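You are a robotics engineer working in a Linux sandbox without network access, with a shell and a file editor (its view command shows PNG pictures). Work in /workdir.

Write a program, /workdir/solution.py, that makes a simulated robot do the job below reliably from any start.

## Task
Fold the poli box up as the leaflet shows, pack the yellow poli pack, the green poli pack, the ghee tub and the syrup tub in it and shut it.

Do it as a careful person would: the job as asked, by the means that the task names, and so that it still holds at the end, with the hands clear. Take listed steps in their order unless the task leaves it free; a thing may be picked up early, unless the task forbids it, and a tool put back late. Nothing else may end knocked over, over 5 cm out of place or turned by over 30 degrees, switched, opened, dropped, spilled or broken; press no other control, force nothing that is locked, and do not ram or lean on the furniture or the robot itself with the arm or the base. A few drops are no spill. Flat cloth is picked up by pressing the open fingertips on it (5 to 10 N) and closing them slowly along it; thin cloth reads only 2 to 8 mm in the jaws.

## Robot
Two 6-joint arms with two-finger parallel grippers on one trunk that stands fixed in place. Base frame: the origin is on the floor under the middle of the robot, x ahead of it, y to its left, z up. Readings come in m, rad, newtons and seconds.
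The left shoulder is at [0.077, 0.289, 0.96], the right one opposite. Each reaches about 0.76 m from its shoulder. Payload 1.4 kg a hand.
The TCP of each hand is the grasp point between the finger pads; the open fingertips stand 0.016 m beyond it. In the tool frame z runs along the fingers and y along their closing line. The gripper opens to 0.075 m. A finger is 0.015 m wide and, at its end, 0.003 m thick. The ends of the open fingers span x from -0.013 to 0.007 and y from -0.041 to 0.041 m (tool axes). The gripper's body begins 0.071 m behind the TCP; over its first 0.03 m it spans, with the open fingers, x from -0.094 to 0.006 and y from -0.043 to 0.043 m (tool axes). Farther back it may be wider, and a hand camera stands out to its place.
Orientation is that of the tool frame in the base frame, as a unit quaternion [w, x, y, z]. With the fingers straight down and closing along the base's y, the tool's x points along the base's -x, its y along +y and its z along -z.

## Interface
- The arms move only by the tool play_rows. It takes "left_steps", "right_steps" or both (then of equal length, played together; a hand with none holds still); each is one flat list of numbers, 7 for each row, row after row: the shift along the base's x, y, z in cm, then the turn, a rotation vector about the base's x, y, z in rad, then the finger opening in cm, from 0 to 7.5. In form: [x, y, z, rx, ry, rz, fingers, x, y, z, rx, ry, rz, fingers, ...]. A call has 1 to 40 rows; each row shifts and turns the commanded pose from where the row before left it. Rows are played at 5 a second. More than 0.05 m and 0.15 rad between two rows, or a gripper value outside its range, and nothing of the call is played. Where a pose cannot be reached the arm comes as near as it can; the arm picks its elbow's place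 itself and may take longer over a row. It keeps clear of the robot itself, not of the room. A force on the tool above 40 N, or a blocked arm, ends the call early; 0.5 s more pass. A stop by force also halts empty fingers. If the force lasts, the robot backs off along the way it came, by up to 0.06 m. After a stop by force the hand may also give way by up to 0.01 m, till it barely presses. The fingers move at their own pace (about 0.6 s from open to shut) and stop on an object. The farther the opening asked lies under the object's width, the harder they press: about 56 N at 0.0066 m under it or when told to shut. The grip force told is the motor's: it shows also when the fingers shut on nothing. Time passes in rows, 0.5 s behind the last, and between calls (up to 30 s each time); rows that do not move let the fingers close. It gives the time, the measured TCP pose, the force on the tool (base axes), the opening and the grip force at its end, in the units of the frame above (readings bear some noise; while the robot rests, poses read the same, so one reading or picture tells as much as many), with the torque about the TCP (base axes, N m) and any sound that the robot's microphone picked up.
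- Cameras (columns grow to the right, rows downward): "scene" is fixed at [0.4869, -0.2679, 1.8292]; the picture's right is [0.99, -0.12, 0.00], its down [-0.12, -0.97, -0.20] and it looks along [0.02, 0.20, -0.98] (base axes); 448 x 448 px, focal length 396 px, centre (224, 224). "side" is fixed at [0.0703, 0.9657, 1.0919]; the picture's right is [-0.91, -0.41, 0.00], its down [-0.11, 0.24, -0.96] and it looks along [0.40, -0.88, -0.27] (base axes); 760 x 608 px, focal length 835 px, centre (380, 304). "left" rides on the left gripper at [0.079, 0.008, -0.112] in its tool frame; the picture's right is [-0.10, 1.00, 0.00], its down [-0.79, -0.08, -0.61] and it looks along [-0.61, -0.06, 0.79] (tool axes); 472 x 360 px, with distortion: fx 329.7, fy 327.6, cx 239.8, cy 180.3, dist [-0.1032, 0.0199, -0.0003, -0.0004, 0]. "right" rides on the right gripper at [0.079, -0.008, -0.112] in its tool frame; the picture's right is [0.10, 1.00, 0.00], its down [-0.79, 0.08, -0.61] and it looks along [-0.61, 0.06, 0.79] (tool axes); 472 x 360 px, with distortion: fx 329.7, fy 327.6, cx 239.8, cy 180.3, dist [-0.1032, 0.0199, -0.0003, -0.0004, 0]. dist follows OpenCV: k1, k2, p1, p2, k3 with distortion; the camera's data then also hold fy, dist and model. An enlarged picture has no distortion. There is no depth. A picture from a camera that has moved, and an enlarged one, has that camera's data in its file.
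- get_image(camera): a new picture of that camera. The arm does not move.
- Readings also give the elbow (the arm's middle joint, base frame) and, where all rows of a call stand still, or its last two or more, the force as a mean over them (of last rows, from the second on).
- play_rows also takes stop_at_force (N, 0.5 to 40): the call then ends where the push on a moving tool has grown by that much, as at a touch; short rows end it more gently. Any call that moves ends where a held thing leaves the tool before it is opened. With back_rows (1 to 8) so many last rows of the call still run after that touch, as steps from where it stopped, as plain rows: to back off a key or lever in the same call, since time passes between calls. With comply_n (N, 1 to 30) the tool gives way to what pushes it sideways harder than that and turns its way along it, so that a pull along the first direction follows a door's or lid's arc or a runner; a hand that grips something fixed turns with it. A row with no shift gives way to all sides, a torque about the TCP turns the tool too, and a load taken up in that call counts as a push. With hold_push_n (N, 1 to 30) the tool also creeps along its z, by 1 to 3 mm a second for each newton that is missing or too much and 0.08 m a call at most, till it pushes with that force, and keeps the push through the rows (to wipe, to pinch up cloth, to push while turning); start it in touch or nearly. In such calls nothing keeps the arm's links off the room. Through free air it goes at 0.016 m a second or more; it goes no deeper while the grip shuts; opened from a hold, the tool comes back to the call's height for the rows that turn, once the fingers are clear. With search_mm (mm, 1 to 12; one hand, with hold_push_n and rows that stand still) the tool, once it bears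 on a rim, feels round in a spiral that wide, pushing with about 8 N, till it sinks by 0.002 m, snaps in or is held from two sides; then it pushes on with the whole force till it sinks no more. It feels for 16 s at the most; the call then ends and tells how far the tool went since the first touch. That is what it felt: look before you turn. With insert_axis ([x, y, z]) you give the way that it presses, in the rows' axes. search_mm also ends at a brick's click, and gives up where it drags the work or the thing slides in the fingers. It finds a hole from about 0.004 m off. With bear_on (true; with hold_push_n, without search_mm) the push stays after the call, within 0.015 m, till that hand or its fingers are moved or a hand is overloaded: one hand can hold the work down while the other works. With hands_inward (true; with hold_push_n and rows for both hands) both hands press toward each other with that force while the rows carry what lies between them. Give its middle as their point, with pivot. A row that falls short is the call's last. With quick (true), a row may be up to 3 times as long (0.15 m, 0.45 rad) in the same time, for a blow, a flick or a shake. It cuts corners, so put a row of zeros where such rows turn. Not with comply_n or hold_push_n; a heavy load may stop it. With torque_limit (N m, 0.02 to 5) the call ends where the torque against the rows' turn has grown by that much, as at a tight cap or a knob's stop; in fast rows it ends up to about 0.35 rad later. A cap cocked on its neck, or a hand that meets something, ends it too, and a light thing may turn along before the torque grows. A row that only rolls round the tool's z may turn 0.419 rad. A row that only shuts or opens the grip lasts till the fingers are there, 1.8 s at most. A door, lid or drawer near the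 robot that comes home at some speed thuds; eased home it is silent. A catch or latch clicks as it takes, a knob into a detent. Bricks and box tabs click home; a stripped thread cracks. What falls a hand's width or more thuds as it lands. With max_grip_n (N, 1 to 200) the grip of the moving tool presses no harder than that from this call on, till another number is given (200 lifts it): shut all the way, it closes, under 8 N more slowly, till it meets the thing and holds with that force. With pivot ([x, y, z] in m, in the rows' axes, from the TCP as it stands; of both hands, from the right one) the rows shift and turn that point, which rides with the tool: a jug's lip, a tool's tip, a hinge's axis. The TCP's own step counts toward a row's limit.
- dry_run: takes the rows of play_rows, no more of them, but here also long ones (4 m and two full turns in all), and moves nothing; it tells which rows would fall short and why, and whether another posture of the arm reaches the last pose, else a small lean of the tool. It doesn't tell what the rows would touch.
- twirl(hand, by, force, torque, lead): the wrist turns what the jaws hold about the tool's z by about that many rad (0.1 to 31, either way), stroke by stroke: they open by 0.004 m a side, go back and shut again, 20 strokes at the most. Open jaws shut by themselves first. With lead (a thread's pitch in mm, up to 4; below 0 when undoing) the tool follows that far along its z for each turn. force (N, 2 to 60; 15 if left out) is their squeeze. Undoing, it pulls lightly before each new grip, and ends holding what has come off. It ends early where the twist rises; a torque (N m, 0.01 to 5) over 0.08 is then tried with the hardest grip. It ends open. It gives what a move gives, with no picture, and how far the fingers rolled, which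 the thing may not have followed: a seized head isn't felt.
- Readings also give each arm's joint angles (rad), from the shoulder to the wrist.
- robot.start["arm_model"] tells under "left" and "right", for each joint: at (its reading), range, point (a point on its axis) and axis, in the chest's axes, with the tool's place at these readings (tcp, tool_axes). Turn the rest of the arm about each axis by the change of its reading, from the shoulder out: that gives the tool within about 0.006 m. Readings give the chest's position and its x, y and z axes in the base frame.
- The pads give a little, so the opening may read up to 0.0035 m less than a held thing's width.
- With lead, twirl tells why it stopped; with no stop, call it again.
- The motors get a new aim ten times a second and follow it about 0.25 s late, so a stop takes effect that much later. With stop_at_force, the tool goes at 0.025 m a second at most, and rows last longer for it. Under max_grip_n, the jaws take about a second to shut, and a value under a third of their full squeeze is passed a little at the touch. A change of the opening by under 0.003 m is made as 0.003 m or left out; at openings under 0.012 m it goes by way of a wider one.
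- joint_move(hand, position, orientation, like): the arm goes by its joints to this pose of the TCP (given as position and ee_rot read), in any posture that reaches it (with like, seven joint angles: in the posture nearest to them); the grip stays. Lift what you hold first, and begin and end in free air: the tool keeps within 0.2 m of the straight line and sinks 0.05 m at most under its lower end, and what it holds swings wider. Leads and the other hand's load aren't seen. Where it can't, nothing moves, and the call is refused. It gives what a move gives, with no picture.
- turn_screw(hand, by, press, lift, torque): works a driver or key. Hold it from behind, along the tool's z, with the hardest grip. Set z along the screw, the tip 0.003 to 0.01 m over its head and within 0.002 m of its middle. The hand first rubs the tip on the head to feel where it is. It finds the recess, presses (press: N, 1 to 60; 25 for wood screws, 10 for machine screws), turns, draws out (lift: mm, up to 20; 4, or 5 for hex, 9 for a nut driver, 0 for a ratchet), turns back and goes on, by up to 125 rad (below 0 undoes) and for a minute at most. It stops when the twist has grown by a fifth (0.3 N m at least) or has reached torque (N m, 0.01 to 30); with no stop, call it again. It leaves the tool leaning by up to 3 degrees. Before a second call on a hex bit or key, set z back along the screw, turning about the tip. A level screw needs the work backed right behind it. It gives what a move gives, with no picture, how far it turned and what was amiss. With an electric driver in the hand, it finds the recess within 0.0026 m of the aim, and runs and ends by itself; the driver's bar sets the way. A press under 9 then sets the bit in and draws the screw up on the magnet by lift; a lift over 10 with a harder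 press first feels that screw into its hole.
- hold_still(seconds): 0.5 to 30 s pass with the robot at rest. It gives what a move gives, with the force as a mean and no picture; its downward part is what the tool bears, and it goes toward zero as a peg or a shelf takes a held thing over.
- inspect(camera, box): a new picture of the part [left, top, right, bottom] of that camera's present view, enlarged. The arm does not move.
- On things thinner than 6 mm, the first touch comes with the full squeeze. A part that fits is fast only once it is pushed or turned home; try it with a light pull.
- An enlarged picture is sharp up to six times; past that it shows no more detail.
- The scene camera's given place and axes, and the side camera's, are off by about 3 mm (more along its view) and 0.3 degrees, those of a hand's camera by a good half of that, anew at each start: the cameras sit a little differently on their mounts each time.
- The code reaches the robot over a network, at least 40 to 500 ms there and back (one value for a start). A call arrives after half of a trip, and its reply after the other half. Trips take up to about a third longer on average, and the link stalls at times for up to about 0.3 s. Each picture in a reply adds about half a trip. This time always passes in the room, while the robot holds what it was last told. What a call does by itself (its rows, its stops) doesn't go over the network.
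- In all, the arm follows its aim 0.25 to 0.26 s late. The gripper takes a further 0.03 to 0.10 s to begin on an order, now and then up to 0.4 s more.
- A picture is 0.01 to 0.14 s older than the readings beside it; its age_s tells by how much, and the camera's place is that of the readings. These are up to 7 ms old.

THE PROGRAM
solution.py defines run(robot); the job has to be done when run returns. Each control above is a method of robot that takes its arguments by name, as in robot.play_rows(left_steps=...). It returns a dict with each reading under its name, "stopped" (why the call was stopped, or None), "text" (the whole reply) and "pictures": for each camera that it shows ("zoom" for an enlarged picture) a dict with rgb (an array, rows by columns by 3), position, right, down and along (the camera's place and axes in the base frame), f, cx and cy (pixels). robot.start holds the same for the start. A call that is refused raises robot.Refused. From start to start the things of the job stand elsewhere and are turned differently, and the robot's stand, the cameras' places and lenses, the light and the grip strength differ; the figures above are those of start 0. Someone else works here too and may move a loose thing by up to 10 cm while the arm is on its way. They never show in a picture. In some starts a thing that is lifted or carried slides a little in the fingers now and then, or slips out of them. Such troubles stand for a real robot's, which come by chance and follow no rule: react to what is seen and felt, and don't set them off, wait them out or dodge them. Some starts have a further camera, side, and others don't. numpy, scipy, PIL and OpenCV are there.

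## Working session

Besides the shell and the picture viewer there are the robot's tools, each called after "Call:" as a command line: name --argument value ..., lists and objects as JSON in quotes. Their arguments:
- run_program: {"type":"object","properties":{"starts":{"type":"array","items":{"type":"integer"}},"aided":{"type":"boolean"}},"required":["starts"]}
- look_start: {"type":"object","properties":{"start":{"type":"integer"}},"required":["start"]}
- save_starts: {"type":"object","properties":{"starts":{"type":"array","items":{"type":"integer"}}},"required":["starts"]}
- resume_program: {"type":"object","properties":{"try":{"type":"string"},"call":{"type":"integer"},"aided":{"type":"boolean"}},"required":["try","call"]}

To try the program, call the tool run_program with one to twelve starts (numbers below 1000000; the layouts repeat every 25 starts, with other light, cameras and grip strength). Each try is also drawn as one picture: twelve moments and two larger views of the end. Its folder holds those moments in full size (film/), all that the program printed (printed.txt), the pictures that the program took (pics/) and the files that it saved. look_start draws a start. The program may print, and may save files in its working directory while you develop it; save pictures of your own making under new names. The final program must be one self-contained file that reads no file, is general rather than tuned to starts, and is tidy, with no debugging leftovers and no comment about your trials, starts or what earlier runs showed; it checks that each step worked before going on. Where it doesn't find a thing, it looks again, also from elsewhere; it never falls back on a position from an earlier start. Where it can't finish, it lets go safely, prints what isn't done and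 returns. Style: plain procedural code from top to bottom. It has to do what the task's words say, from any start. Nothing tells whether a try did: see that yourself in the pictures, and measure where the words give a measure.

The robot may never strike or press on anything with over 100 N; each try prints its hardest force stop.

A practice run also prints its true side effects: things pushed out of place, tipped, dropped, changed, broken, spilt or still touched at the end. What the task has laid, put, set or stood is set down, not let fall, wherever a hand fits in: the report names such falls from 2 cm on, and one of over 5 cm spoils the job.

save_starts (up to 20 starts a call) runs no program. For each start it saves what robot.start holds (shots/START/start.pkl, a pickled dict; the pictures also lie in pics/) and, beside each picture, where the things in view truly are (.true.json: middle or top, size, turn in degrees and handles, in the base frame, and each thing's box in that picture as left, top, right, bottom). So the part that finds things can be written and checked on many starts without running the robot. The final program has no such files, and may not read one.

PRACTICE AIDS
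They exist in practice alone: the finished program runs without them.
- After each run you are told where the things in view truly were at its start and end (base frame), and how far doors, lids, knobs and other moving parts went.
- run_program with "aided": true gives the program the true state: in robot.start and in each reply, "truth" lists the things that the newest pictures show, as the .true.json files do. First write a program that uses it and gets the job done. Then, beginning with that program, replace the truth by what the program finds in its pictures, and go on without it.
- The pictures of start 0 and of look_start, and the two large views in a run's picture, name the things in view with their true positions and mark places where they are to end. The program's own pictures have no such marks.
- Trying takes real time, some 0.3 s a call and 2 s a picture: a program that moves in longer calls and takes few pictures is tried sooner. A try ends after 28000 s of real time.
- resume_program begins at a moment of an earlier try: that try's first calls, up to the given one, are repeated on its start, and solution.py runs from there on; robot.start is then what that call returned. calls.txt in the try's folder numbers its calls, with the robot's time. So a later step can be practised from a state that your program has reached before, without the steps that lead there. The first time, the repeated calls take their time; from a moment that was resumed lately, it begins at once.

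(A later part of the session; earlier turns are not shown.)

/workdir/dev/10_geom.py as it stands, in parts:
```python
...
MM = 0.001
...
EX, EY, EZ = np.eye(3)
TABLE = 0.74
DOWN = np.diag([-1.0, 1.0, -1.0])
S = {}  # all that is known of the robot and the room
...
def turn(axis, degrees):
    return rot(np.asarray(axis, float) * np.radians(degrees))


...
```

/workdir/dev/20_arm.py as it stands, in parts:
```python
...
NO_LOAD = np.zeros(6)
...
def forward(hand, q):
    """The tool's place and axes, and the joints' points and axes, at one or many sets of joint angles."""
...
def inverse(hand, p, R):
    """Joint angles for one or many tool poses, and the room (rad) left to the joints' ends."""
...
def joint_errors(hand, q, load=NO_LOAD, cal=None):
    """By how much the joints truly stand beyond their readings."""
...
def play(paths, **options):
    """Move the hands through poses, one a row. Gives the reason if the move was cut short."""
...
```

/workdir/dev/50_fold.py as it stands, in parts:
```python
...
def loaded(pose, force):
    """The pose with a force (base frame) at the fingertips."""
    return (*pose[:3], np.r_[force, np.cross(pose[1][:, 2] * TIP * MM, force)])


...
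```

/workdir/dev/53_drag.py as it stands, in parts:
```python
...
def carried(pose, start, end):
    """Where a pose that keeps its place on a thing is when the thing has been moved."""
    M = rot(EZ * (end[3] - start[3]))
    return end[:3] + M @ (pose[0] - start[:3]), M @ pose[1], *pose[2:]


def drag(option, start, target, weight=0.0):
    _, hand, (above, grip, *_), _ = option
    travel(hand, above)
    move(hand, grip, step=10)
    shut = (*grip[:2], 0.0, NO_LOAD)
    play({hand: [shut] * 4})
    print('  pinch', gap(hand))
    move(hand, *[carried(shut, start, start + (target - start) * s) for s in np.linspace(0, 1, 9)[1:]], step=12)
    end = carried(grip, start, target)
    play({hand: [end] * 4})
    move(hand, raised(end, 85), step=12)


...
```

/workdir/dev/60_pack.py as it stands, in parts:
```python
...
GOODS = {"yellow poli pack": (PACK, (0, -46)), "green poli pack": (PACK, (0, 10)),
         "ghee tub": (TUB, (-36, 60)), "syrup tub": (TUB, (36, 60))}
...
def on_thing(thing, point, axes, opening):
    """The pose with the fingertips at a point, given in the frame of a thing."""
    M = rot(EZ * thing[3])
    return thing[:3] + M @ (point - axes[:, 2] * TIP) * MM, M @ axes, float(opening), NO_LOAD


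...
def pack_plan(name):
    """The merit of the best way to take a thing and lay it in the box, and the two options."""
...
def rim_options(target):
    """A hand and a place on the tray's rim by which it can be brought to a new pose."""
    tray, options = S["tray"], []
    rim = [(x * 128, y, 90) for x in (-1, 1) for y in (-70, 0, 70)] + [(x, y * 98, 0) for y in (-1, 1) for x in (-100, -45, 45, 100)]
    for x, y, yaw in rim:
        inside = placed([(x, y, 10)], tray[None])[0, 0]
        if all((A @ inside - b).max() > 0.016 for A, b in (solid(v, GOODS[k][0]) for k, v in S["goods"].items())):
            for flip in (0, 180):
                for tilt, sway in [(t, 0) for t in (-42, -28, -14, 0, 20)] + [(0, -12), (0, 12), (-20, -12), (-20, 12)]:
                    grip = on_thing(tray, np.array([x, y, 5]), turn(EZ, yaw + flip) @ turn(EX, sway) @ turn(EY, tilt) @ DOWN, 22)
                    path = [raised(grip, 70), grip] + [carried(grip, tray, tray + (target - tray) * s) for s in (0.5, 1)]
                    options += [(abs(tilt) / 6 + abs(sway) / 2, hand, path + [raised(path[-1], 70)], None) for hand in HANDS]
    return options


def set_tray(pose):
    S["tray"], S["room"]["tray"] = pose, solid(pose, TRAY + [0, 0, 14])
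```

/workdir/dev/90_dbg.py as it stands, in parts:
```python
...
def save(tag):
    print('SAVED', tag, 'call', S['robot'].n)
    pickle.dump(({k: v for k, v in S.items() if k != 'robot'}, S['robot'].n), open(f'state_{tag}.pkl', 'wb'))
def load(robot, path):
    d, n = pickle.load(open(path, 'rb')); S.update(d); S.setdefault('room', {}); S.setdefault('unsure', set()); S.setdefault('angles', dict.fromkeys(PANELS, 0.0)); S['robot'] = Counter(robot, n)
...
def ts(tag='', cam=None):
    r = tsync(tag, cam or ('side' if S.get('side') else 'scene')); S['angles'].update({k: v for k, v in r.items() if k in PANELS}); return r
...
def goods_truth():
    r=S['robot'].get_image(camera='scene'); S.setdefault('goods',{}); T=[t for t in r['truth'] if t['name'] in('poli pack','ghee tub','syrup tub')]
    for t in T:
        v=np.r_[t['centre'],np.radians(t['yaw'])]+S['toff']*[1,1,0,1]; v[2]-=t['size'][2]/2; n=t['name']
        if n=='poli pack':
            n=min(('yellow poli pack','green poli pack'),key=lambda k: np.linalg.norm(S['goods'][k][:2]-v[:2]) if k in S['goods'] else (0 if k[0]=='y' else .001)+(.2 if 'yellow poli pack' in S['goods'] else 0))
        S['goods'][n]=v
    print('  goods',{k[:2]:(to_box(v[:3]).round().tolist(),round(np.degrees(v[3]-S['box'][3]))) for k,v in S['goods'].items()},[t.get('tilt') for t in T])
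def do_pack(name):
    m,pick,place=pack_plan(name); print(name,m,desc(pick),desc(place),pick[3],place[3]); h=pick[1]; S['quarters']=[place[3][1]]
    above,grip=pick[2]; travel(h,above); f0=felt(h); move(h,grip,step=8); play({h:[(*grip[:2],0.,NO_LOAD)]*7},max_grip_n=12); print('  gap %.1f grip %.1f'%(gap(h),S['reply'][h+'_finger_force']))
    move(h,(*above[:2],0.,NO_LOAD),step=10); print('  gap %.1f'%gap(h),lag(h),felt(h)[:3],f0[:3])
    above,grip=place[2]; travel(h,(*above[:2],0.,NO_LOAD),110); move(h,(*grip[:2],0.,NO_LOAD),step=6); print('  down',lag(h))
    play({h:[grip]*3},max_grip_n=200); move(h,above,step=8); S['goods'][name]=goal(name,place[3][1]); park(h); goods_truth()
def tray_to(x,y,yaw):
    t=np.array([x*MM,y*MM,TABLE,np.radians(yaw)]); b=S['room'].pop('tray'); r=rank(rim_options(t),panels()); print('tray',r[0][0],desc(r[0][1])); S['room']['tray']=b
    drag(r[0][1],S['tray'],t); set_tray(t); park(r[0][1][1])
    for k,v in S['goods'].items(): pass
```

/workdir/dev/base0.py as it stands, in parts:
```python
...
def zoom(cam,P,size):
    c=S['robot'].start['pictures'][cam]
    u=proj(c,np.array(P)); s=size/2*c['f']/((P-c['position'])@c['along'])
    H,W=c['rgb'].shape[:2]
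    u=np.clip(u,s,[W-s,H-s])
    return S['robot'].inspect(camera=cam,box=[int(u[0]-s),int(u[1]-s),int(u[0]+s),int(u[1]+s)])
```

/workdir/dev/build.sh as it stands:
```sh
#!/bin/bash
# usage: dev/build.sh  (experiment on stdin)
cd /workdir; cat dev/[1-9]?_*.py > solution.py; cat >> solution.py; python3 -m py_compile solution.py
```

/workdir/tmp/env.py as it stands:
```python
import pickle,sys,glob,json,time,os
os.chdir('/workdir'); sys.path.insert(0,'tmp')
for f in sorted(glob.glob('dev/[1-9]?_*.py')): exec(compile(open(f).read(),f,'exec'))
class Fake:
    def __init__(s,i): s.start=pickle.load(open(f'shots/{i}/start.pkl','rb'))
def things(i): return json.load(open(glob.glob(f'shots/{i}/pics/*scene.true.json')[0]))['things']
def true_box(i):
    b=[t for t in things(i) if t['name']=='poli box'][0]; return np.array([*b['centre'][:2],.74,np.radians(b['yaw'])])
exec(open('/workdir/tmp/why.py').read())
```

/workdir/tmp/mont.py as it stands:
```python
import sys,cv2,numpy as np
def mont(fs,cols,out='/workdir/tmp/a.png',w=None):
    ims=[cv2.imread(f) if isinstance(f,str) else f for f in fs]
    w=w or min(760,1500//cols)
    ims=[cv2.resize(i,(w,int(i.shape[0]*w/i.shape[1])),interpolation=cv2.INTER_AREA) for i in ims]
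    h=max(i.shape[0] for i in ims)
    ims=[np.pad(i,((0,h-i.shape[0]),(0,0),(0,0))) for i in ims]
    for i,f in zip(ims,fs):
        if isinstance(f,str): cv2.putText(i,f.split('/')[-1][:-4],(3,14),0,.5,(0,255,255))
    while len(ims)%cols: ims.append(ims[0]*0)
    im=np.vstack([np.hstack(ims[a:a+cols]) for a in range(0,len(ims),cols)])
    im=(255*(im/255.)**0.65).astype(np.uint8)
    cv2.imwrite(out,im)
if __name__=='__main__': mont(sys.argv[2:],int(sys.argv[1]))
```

Call:
resume_program --try "066_start0" --call 493

```text
start 0: the program ran to its end; ended at 1452 s after 2 calls; force stops 0; side effects: none; picture: runs/067_start0/film.png
truly, at the start (base frame, m): poli box middle [0.373, 0.09, 0.741], turned 49.0 degrees; poli pack middle [0.678, -0.099, 0.757], turned -55.0 degrees; poli box inside top [0.372, 0.091, 0.743], turned 49.0 degrees; poli pack middle [0.612, -0.145, 0.757], turned -55.0 degrees; ghee tub middle [0.516, -0.156, 0.759], turned -55.0 degrees; syrup tub middle [0.568, -0.23, 0.759], turned -55.0 degrees; poli box back wall middle [0.282, 0.17, 0.741], turned to -0.0 degrees (shut 90.0, open 0.0); poli box left side middle [0.297, 0.003, 0.741], turned to 0.0 degrees (shut 90.0, open 0.0); poli box left back ear middle [0.207, 0.082, 0.741], turned to 0.0 degrees (shut 90.0, open 0.0); poli box right side middle [0.449, 0.178, 0.741], turned to 0.0 degrees (shut 90.0, open 0.0); poli box right back ear middle [0.358, 0.256, 0.741], turned to 0.0 degrees (shut 90.0, open 0.0); poli box front wall middle [0.464, 0.011, 0.741], turned to -0.0 degrees (shut 90.0, open 0.0); poli box left front ear middle [0.39, -0.077, 0.741], turned to -0.0 degrees (shut 90.0, open 0.0); poli box lid middle [0.195, 0.245, 0.741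], turned to 0.0 degrees (shut 90.0, open 0.0); poli box wall top middle [0.485, -0.007, 0.741], turned to -0.0 degrees (shut 90.0, open 0.0); poli box left lid wing middle [0.123, 0.168, 0.741], turned to 0.0 degrees (shut 90.0, open 0.0)
truly, at the end (base frame, m): poli box middle [0.372, 0.065, 0.741], turned 21.0 degrees; poli pack middle [0.679, -0.098, 0.757], turned -55.0 degrees; poli box inside top [0.372, 0.066, 0.743], turned 21.0 degrees; poli pack middle [0.613, -0.144, 0.757], turned -55.0 degrees; ghee tub middle [0.517, -0.155, 0.759], turned -55.0 degrees; syrup tub middle [0.569, -0.229, 0.759], turned -55.0 degrees; order tray middle [0.609, -0.146, 0.746], turned -55.0 degrees; poli box front wall middle [0.406, -0.026, 0.766], turned to 89.5 degrees (shut 90.0, open 0.0); poli box wall top middle [0.405, -0.023, 0.79], turned to 80.0 degrees (shut 90.0, open 0.0); poli box lid flap middle [0.285, 0.298, 0.929], turned to 50.8 degrees (shut 90.0, open 0.0); poli box right side middle [0.458, 0.097, 0.766], turned to 89.6 degrees (shut 90.0, open 0.0); poli box left side middle [0.287, 0.032, 0.766], turned to 89.9 degrees (shut 90.0, open 0.0); poli box left lid wing middle [0.226, 0.204, 0.854], turned to 87.5 degrees (shut 90.0, open 0.0); poli box lid middle [0.304, 0.247, 0.84], turned to 14.3 degrees (shut 90.0, open 0.0); washing basket middle [0.978, -0.175, 0.78], turned -135.0 degrees; poli box right lid wing middle [0.393, 0.267, 0.854], turned to 78.6 degrees (shut 90.0, open 0.0)
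truly, parts that move: poli box back wall turns from 90 (shut) to 0 (open) degrees: -0 at the start, -0 to 36.8 on the way, 35.7 at the end; poli box left side turns from 90 (shut) to 0 (open) degrees: 0 at the start, 0 to 90 on the way, 89.9 at the end; poli box left back ear turns from 90 (shut) to 0 (open) degrees: 0 at the start, 0 to 85.6 on the way, 85.4 at the end; poli box right side turns from 90 (shut) to 0 (open) degrees: 0 at the start, 0 to 89.6 on the way, 89.6 at the end; poli box right back ear turns from 90 (shut) to 0 (open) degrees: 0 at the start, 0 to 85.1 on the way, 85.1 at the end; poli box front wall turns from 90 (shut) to 0 (open) degrees: -0 at the start, -0 to 89.5 on the way, 89.5 at the end; poli box left front ear turns from 90 (shut) to 0 (open) degrees: -0 at the start, -0 to -0 on the way, -0 at the end; poli box lid turns from 90 (shut) to 0 (open) degrees: 0 at the start, 0 to 14.9 on the way, 14.3 at the end
0.0 [0.5485, -0.2728, 0.7678] [-0.8, -0.2, 0.3]
```

```bash
cd /workdir && python3 tmp/mont.py 2 $(ls runs/067_start0/pics/*zoom.png | tail -2)
```

```text
(no output)
```

View /workdir/tmp/a.png

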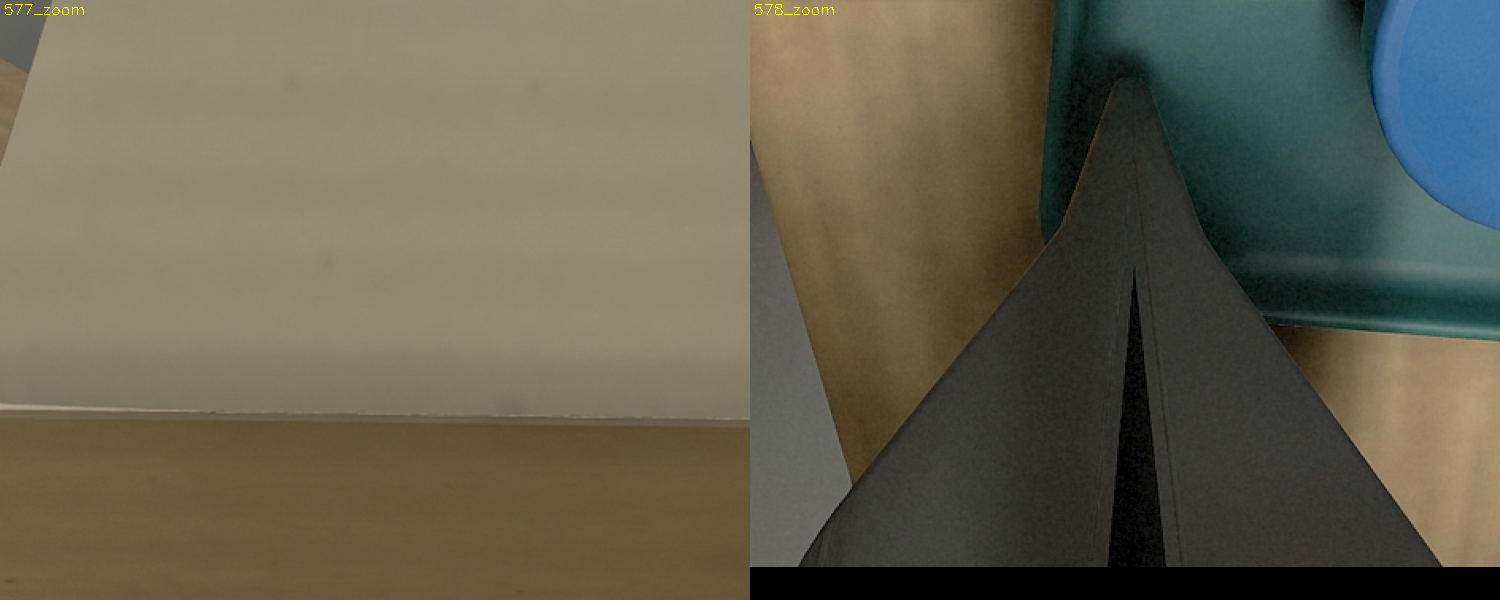

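```bash
cd /workdir && cat > /tmp/t.py <<'E'
exec(open('/workdir/tmp/env.py').read())
load(None,'/workdir/runs/066_start0/state_tray.pkl'); set_tray(np.array([.608,-.147,TABLE,np.radians(35)]))
for flip in (0,180):
    g=on_thing(S['tray'],np.array([-128,-70,5]),turn(EZ,90+flip)@DOWN,22); q,room=inverse('right',*g[:2])
    print(g[0]/MM,np.degrees(q),room,forward('right',q-joint_errors('right',q))[0]/MM)
print(open(sorted(glob.glob('runs/067_start0/pics/*zoom.json'))[-1]).read())
E
python3 /tmp/t.py
```

```text
[ 543.3 -277.8  761. ] [   7.2   54.7   75.2   50.1   90.  -117.8] 0.00414733853754834 [ 551.7 -269.5  764. ]
[ 543.3 -277.8  761. ] [-1.6 67.4 50.1 62.5 90.  53.4] 0.2059252404411014 [ 547.5 -273.8  764. ]
{"position": [0.4896, -0.2162, 0.8779], "right": [0.7099, 0.704, 0.0205], "down": [0.5405, -0.5633, 0.625], "along": [0.4516, -0.4326, -0.7803], "f": 827.1, "cx": 235.3, "cy": 153.5, "age_s": 0.038}
```

```bash
cd /workdir && python3 - <<'E'
p='/workdir/dev/60_pack.py'; s=open(p).read()
s=s.replace("""grip = on_thing(tray, np.array([x, y, 5]), turn(EZ, yaw + flip) @ turn(EX, sway) @ turn(EY, tilt) @ DOWN, 22)
""","""axes = turn(EZ, yaw + flip) @ turn(EX, sway) @ turn(EY, tilt) @ DOWN
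                    grip = loaded(on_thing(tray, np.array([x, y, 4 + abs(tilt) / 10]), axes, 28), -EZ * 3)
""").replace("> 0.016 for A","> 0.019 for A")
open(p,'w').write(s)
p='/workdir/dev/53_drag.py'; s=open(p).read()
s=s.replace("""    shut = (*grip[:2], 0.0, NO_LOAD)
    play({hand: [shut] * 4})
""","""    play({hand: [(*grip[:2], 0.0, grip[3])] * 4})
    shut = (*grip[:2], 0.0, NO_LOAD)
""").replace("    end = carried(grip, start, target)\n","    end = carried((*grip[:3], NO_LOAD), start, target)\n")
open(p,'w').write(s)
p='/workdir/dev/90_dbg.py'; s=open(p).read()
a=s.index("            n=min(('yellow"); b=s.index("        S['goods'][n]=v")
s=s[:a]+"""            u=np.array(t['box'],float); im=r['pictures']['scene']['rgb'][int(u[1]):int(u[3]),int(u[0]):int(u[2])].astype(float)
            n='yellow poli pack' if ((im[...,0]>150)&(im[...,2]<.45*im[...,0])&(im[...,1]>.55*im[...,0])).mean()>.035 else 'green poli pack'
"""+s[b:]
s=s.replace("t=np.array([x*MM,y*MM,TABLE,np.radians(yaw)]); b=S['room'].pop","t=np.array([x*MM,y*MM,S['box'][2],np.radians(yaw)]); b=S['room'].pop")
open(p,'w').write(s)
E
python3 - <<'E'
import json,glob,numpy as np
from PIL import Image
f=glob.glob('/workdir/shots/0/pics/*scene.true.json')[0]; im0=np.array(Image.open(f.replace('.true.json','.png'))).astype(float)
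for t in json.load(open(f))['things']:
    if t['name']=='poli pack':
        print(t); u=t.get('box'); im=im0[int(u[1]):int(u[3]),int(u[0]):int(u[2])]; print(((im[...,0]>150)&(im[...,2]<.45*im[...,0])&(im[...,1]>.55*im[...,0])).mean())
E
cat > /tmp/e.py <<'E'
def run(robot):
    load(robot,'/workdir/runs/066_start0/state_tray.pkl'); S['robot'].n=498; set_tray(np.array([.5945,-.1665,S['box'][2],np.radians(33.5)])); S['quarters']=range(4); S['goods']={}
    goods_truth()
    tray_to(520,-150,65); goods_truth(); save('tray')
    for n in GOODS:
        if pack_plan(n)[1]: do_pack(n)
    ts('packed'); tray_to(608,-147,35); save('packed')
E
dev/build.sh < /tmp/e.py
```

```text
{'name': 'poli pack', 'centre': [0.678, -0.099, 0.757], 'size': [0.125, 0.046, 0.026], 'yaw': -55.0, 'tilt': 0, 'foot_top_z': [0.744, 0.77], 'box': [264, 212, 307, 256]}
0.03964059196617336
{'name': 'poli pack', 'centre': [0.612, -0.145, 0.757], 'size': [0.125, 0.046, 0.026], 'yaw': -55.0, 'tilt': 0, 'foot_top_z': [0.744, 0.77], 'box': [243, 231, 285, 275]}
0.007575757575757576
```

```bash
cd /workdir && sed -i 's/\.mean()>\.035/.mean()>.022/' dev/90_dbg.py && dev/build.sh < /tmp/e.py
```

```text
(no output)
```

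Call:
resume_program --try "066_start0" --call 498 --aided true

```text
start 0: the program crashed; ended at 1465 s after 1 calls; force stops 0; side effects: none; picture: runs/068_start0/film.png
truly, at the start (base frame, m): poli box middle [0.373, 0.09, 0.741], turned 49.0 degrees; poli pack middle [0.678, -0.099, 0.757], turned -55.0 degrees; poli box inside top [0.372, 0.091, 0.743], turned 49.0 degrees; poli pack middle [0.612, -0.145, 0.757], turned -55.0 degrees; ghee tub middle [0.516, -0.156, 0.759], turned -55.0 degrees; syrup tub middle [0.568, -0.23, 0.759], turned -55.0 degrees; poli box back wall middle [0.282, 0.17, 0.741], turned to -0.0 degrees (shut 90.0, open 0.0); poli box left side middle [0.297, 0.003, 0.741], turned to 0.0 degrees (shut 90.0, open 0.0); poli box left back ear middle [0.207, 0.082, 0.741], turned to 0.0 degrees (shut 90.0, open 0.0); poli box right side middle [0.449, 0.178, 0.741], turned to 0.0 degrees (shut 90.0, open 0.0); poli box right back ear middle [0.358, 0.256, 0.741], turned to 0.0 degrees (shut 90.0, open 0.0); poli box front wall middle [0.464, 0.011, 0.741], turned to -0.0 degrees (shut 90.0, open 0.0); poli box left front ear middle [0.39, -0.077, 0.741], turned to -0.0 degrees (shut 90.0, open 0.0); poli box lid middle [0.195, 0.245, 0.741], turned to 0.0 degrees (shut 90.0, open 0.0); poli box wall top middle [0.485, -0.007, 0.741], turned to -0.0 degrees (shut 90.0, open 0.0); poli box left lid wing middle [0.123, 0.168, 0.741], turned to 0.0 degrees (shut 90.0, open 0.0)
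truly, at the end (base frame, m): poli box middle [0.372, 0.065, 0.741], turned 21.0 degrees; poli pack middle [0.667, -0.118, 0.757], turned -56.0 degrees; poli box inside top [0.372, 0.066, 0.743], turned 21.0 degrees; poli pack middle [0.601, -0.162, 0.757], turned -56.0 degrees; ghee tub middle [0.505, -0.173, 0.759], turned -56.0 degrees; syrup tub middle [0.555, -0.247, 0.759], turned -56.0 degrees; poli box lid flap middle [0.285, 0.298, 0.929], turned to 50.8 degrees (shut 90.0, open 0.0); poli box left lid wing middle [0.226, 0.204, 0.854], turned to 87.5 degrees (shut 90.0, open 0.0); poli box lid middle [0.304, 0.247, 0.84], turned to 14.3 degrees (shut 90.0, open 0.0); poli box right lid wing middle [0.393, 0.267, 0.854], turned to 78.6 degrees (shut 90.0, open 0.0)
truly, parts that move: poli box back wall turns from 90 (shut) to 0 (open) degrees: -0 at the start, -0 to -0 on the way, -0 at the end; poli box left side turns from 90 (shut) to 0 (open) degrees: 0 at the start, 0 to 89.9 on the way, 89.9 at the end; poli box left back ear turns from 90 (shut) to 0 (open) degrees: 0 at the start, 0 to 0 on the way, 0 at the end; poli box right side turns from 90 (shut) to 0 (open) degrees: 0 at the start, 0 to 89.6 on the way, 89.6 at the end; poli box right back ear turns from 90 (shut) to 0 (open) degrees: 0 at the start, 0 to 0 on the way, 0 at the end; poli box front wall turns from 90 (shut) to 0 (open) degrees: -0 at the start, -0 to 89.5 on the way, 89.5 at the end; poli box left front ear turns from 90 (shut) to 0 (open) degrees: -0 at the start, -0 to -0 on the way, -0 at the end; poli box lid turns from 90 (shut) to 0 (open) degrees: 0 at the start, 0 to 14.3 on the way, 14.3 at the end
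Traceback (most recent call last):
  File "solution.py", line 1629, in run
    goods_truth()
    ~~~~~~~~~~~^^
  File "solution.py", line 1613, in goods_truth
    u=np.array(t['box'],float); im=r['pictures']['scene']['rgb'][int(u[1]):int(u[3]),int(u[0]):int(u[2])].astype(float)
               ~^^^^^^^
KeyError: 'box'
```

```bash
cd /workdir; ls dev; wc -l dev/*.py; cat /tmp/e.py
```

```text
10_geom.py
20_arm.py
25_plan.py
30_see.py
40_cal.py
42_room.py
50_fold.py
52_pry.py
53_drag.py
55_fold2.py
57_lid.py
60_pack.py
65_shut.py
90_dbg.py
base0.py
build.sh
kin.py
outline.py
  135 dev/10_geom.py
  199 dev/20_arm.py
  190 dev/25_plan.py
  136 dev/30_see.py
  127 dev/40_cal.py
  141 dev/42_room.py
   67 dev/50_fold.py
   65 dev/52_pry.py
   85 dev/53_drag.py
   95 dev/55_fold2.py
  109 dev/57_lid.py
   76 dev/60_pack.py
   49 dev/65_shut.py
  152 dev/90_dbg.py
   41 dev/base0.py
   20 dev/kin.py
    2 dev/outline.py
 1689 total
def run(robot):
    load(robot,'/workdir/runs/066_start0/state_tray.pkl'); S['robot'].n=498; set_tray(np.array([.5945,-.1665,S['box'][2],np.radians(33.5)])); S['quarters']=range(4); S['goods']={}
    goods_truth()
    tray_to(520,-150,65); goods_truth(); save('tray')
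    for n in GOODS:
        if pack_plan(n)[1]: do_pack(n)
    ts('packed'); tray_to(608,-147,35); save('packed')
```

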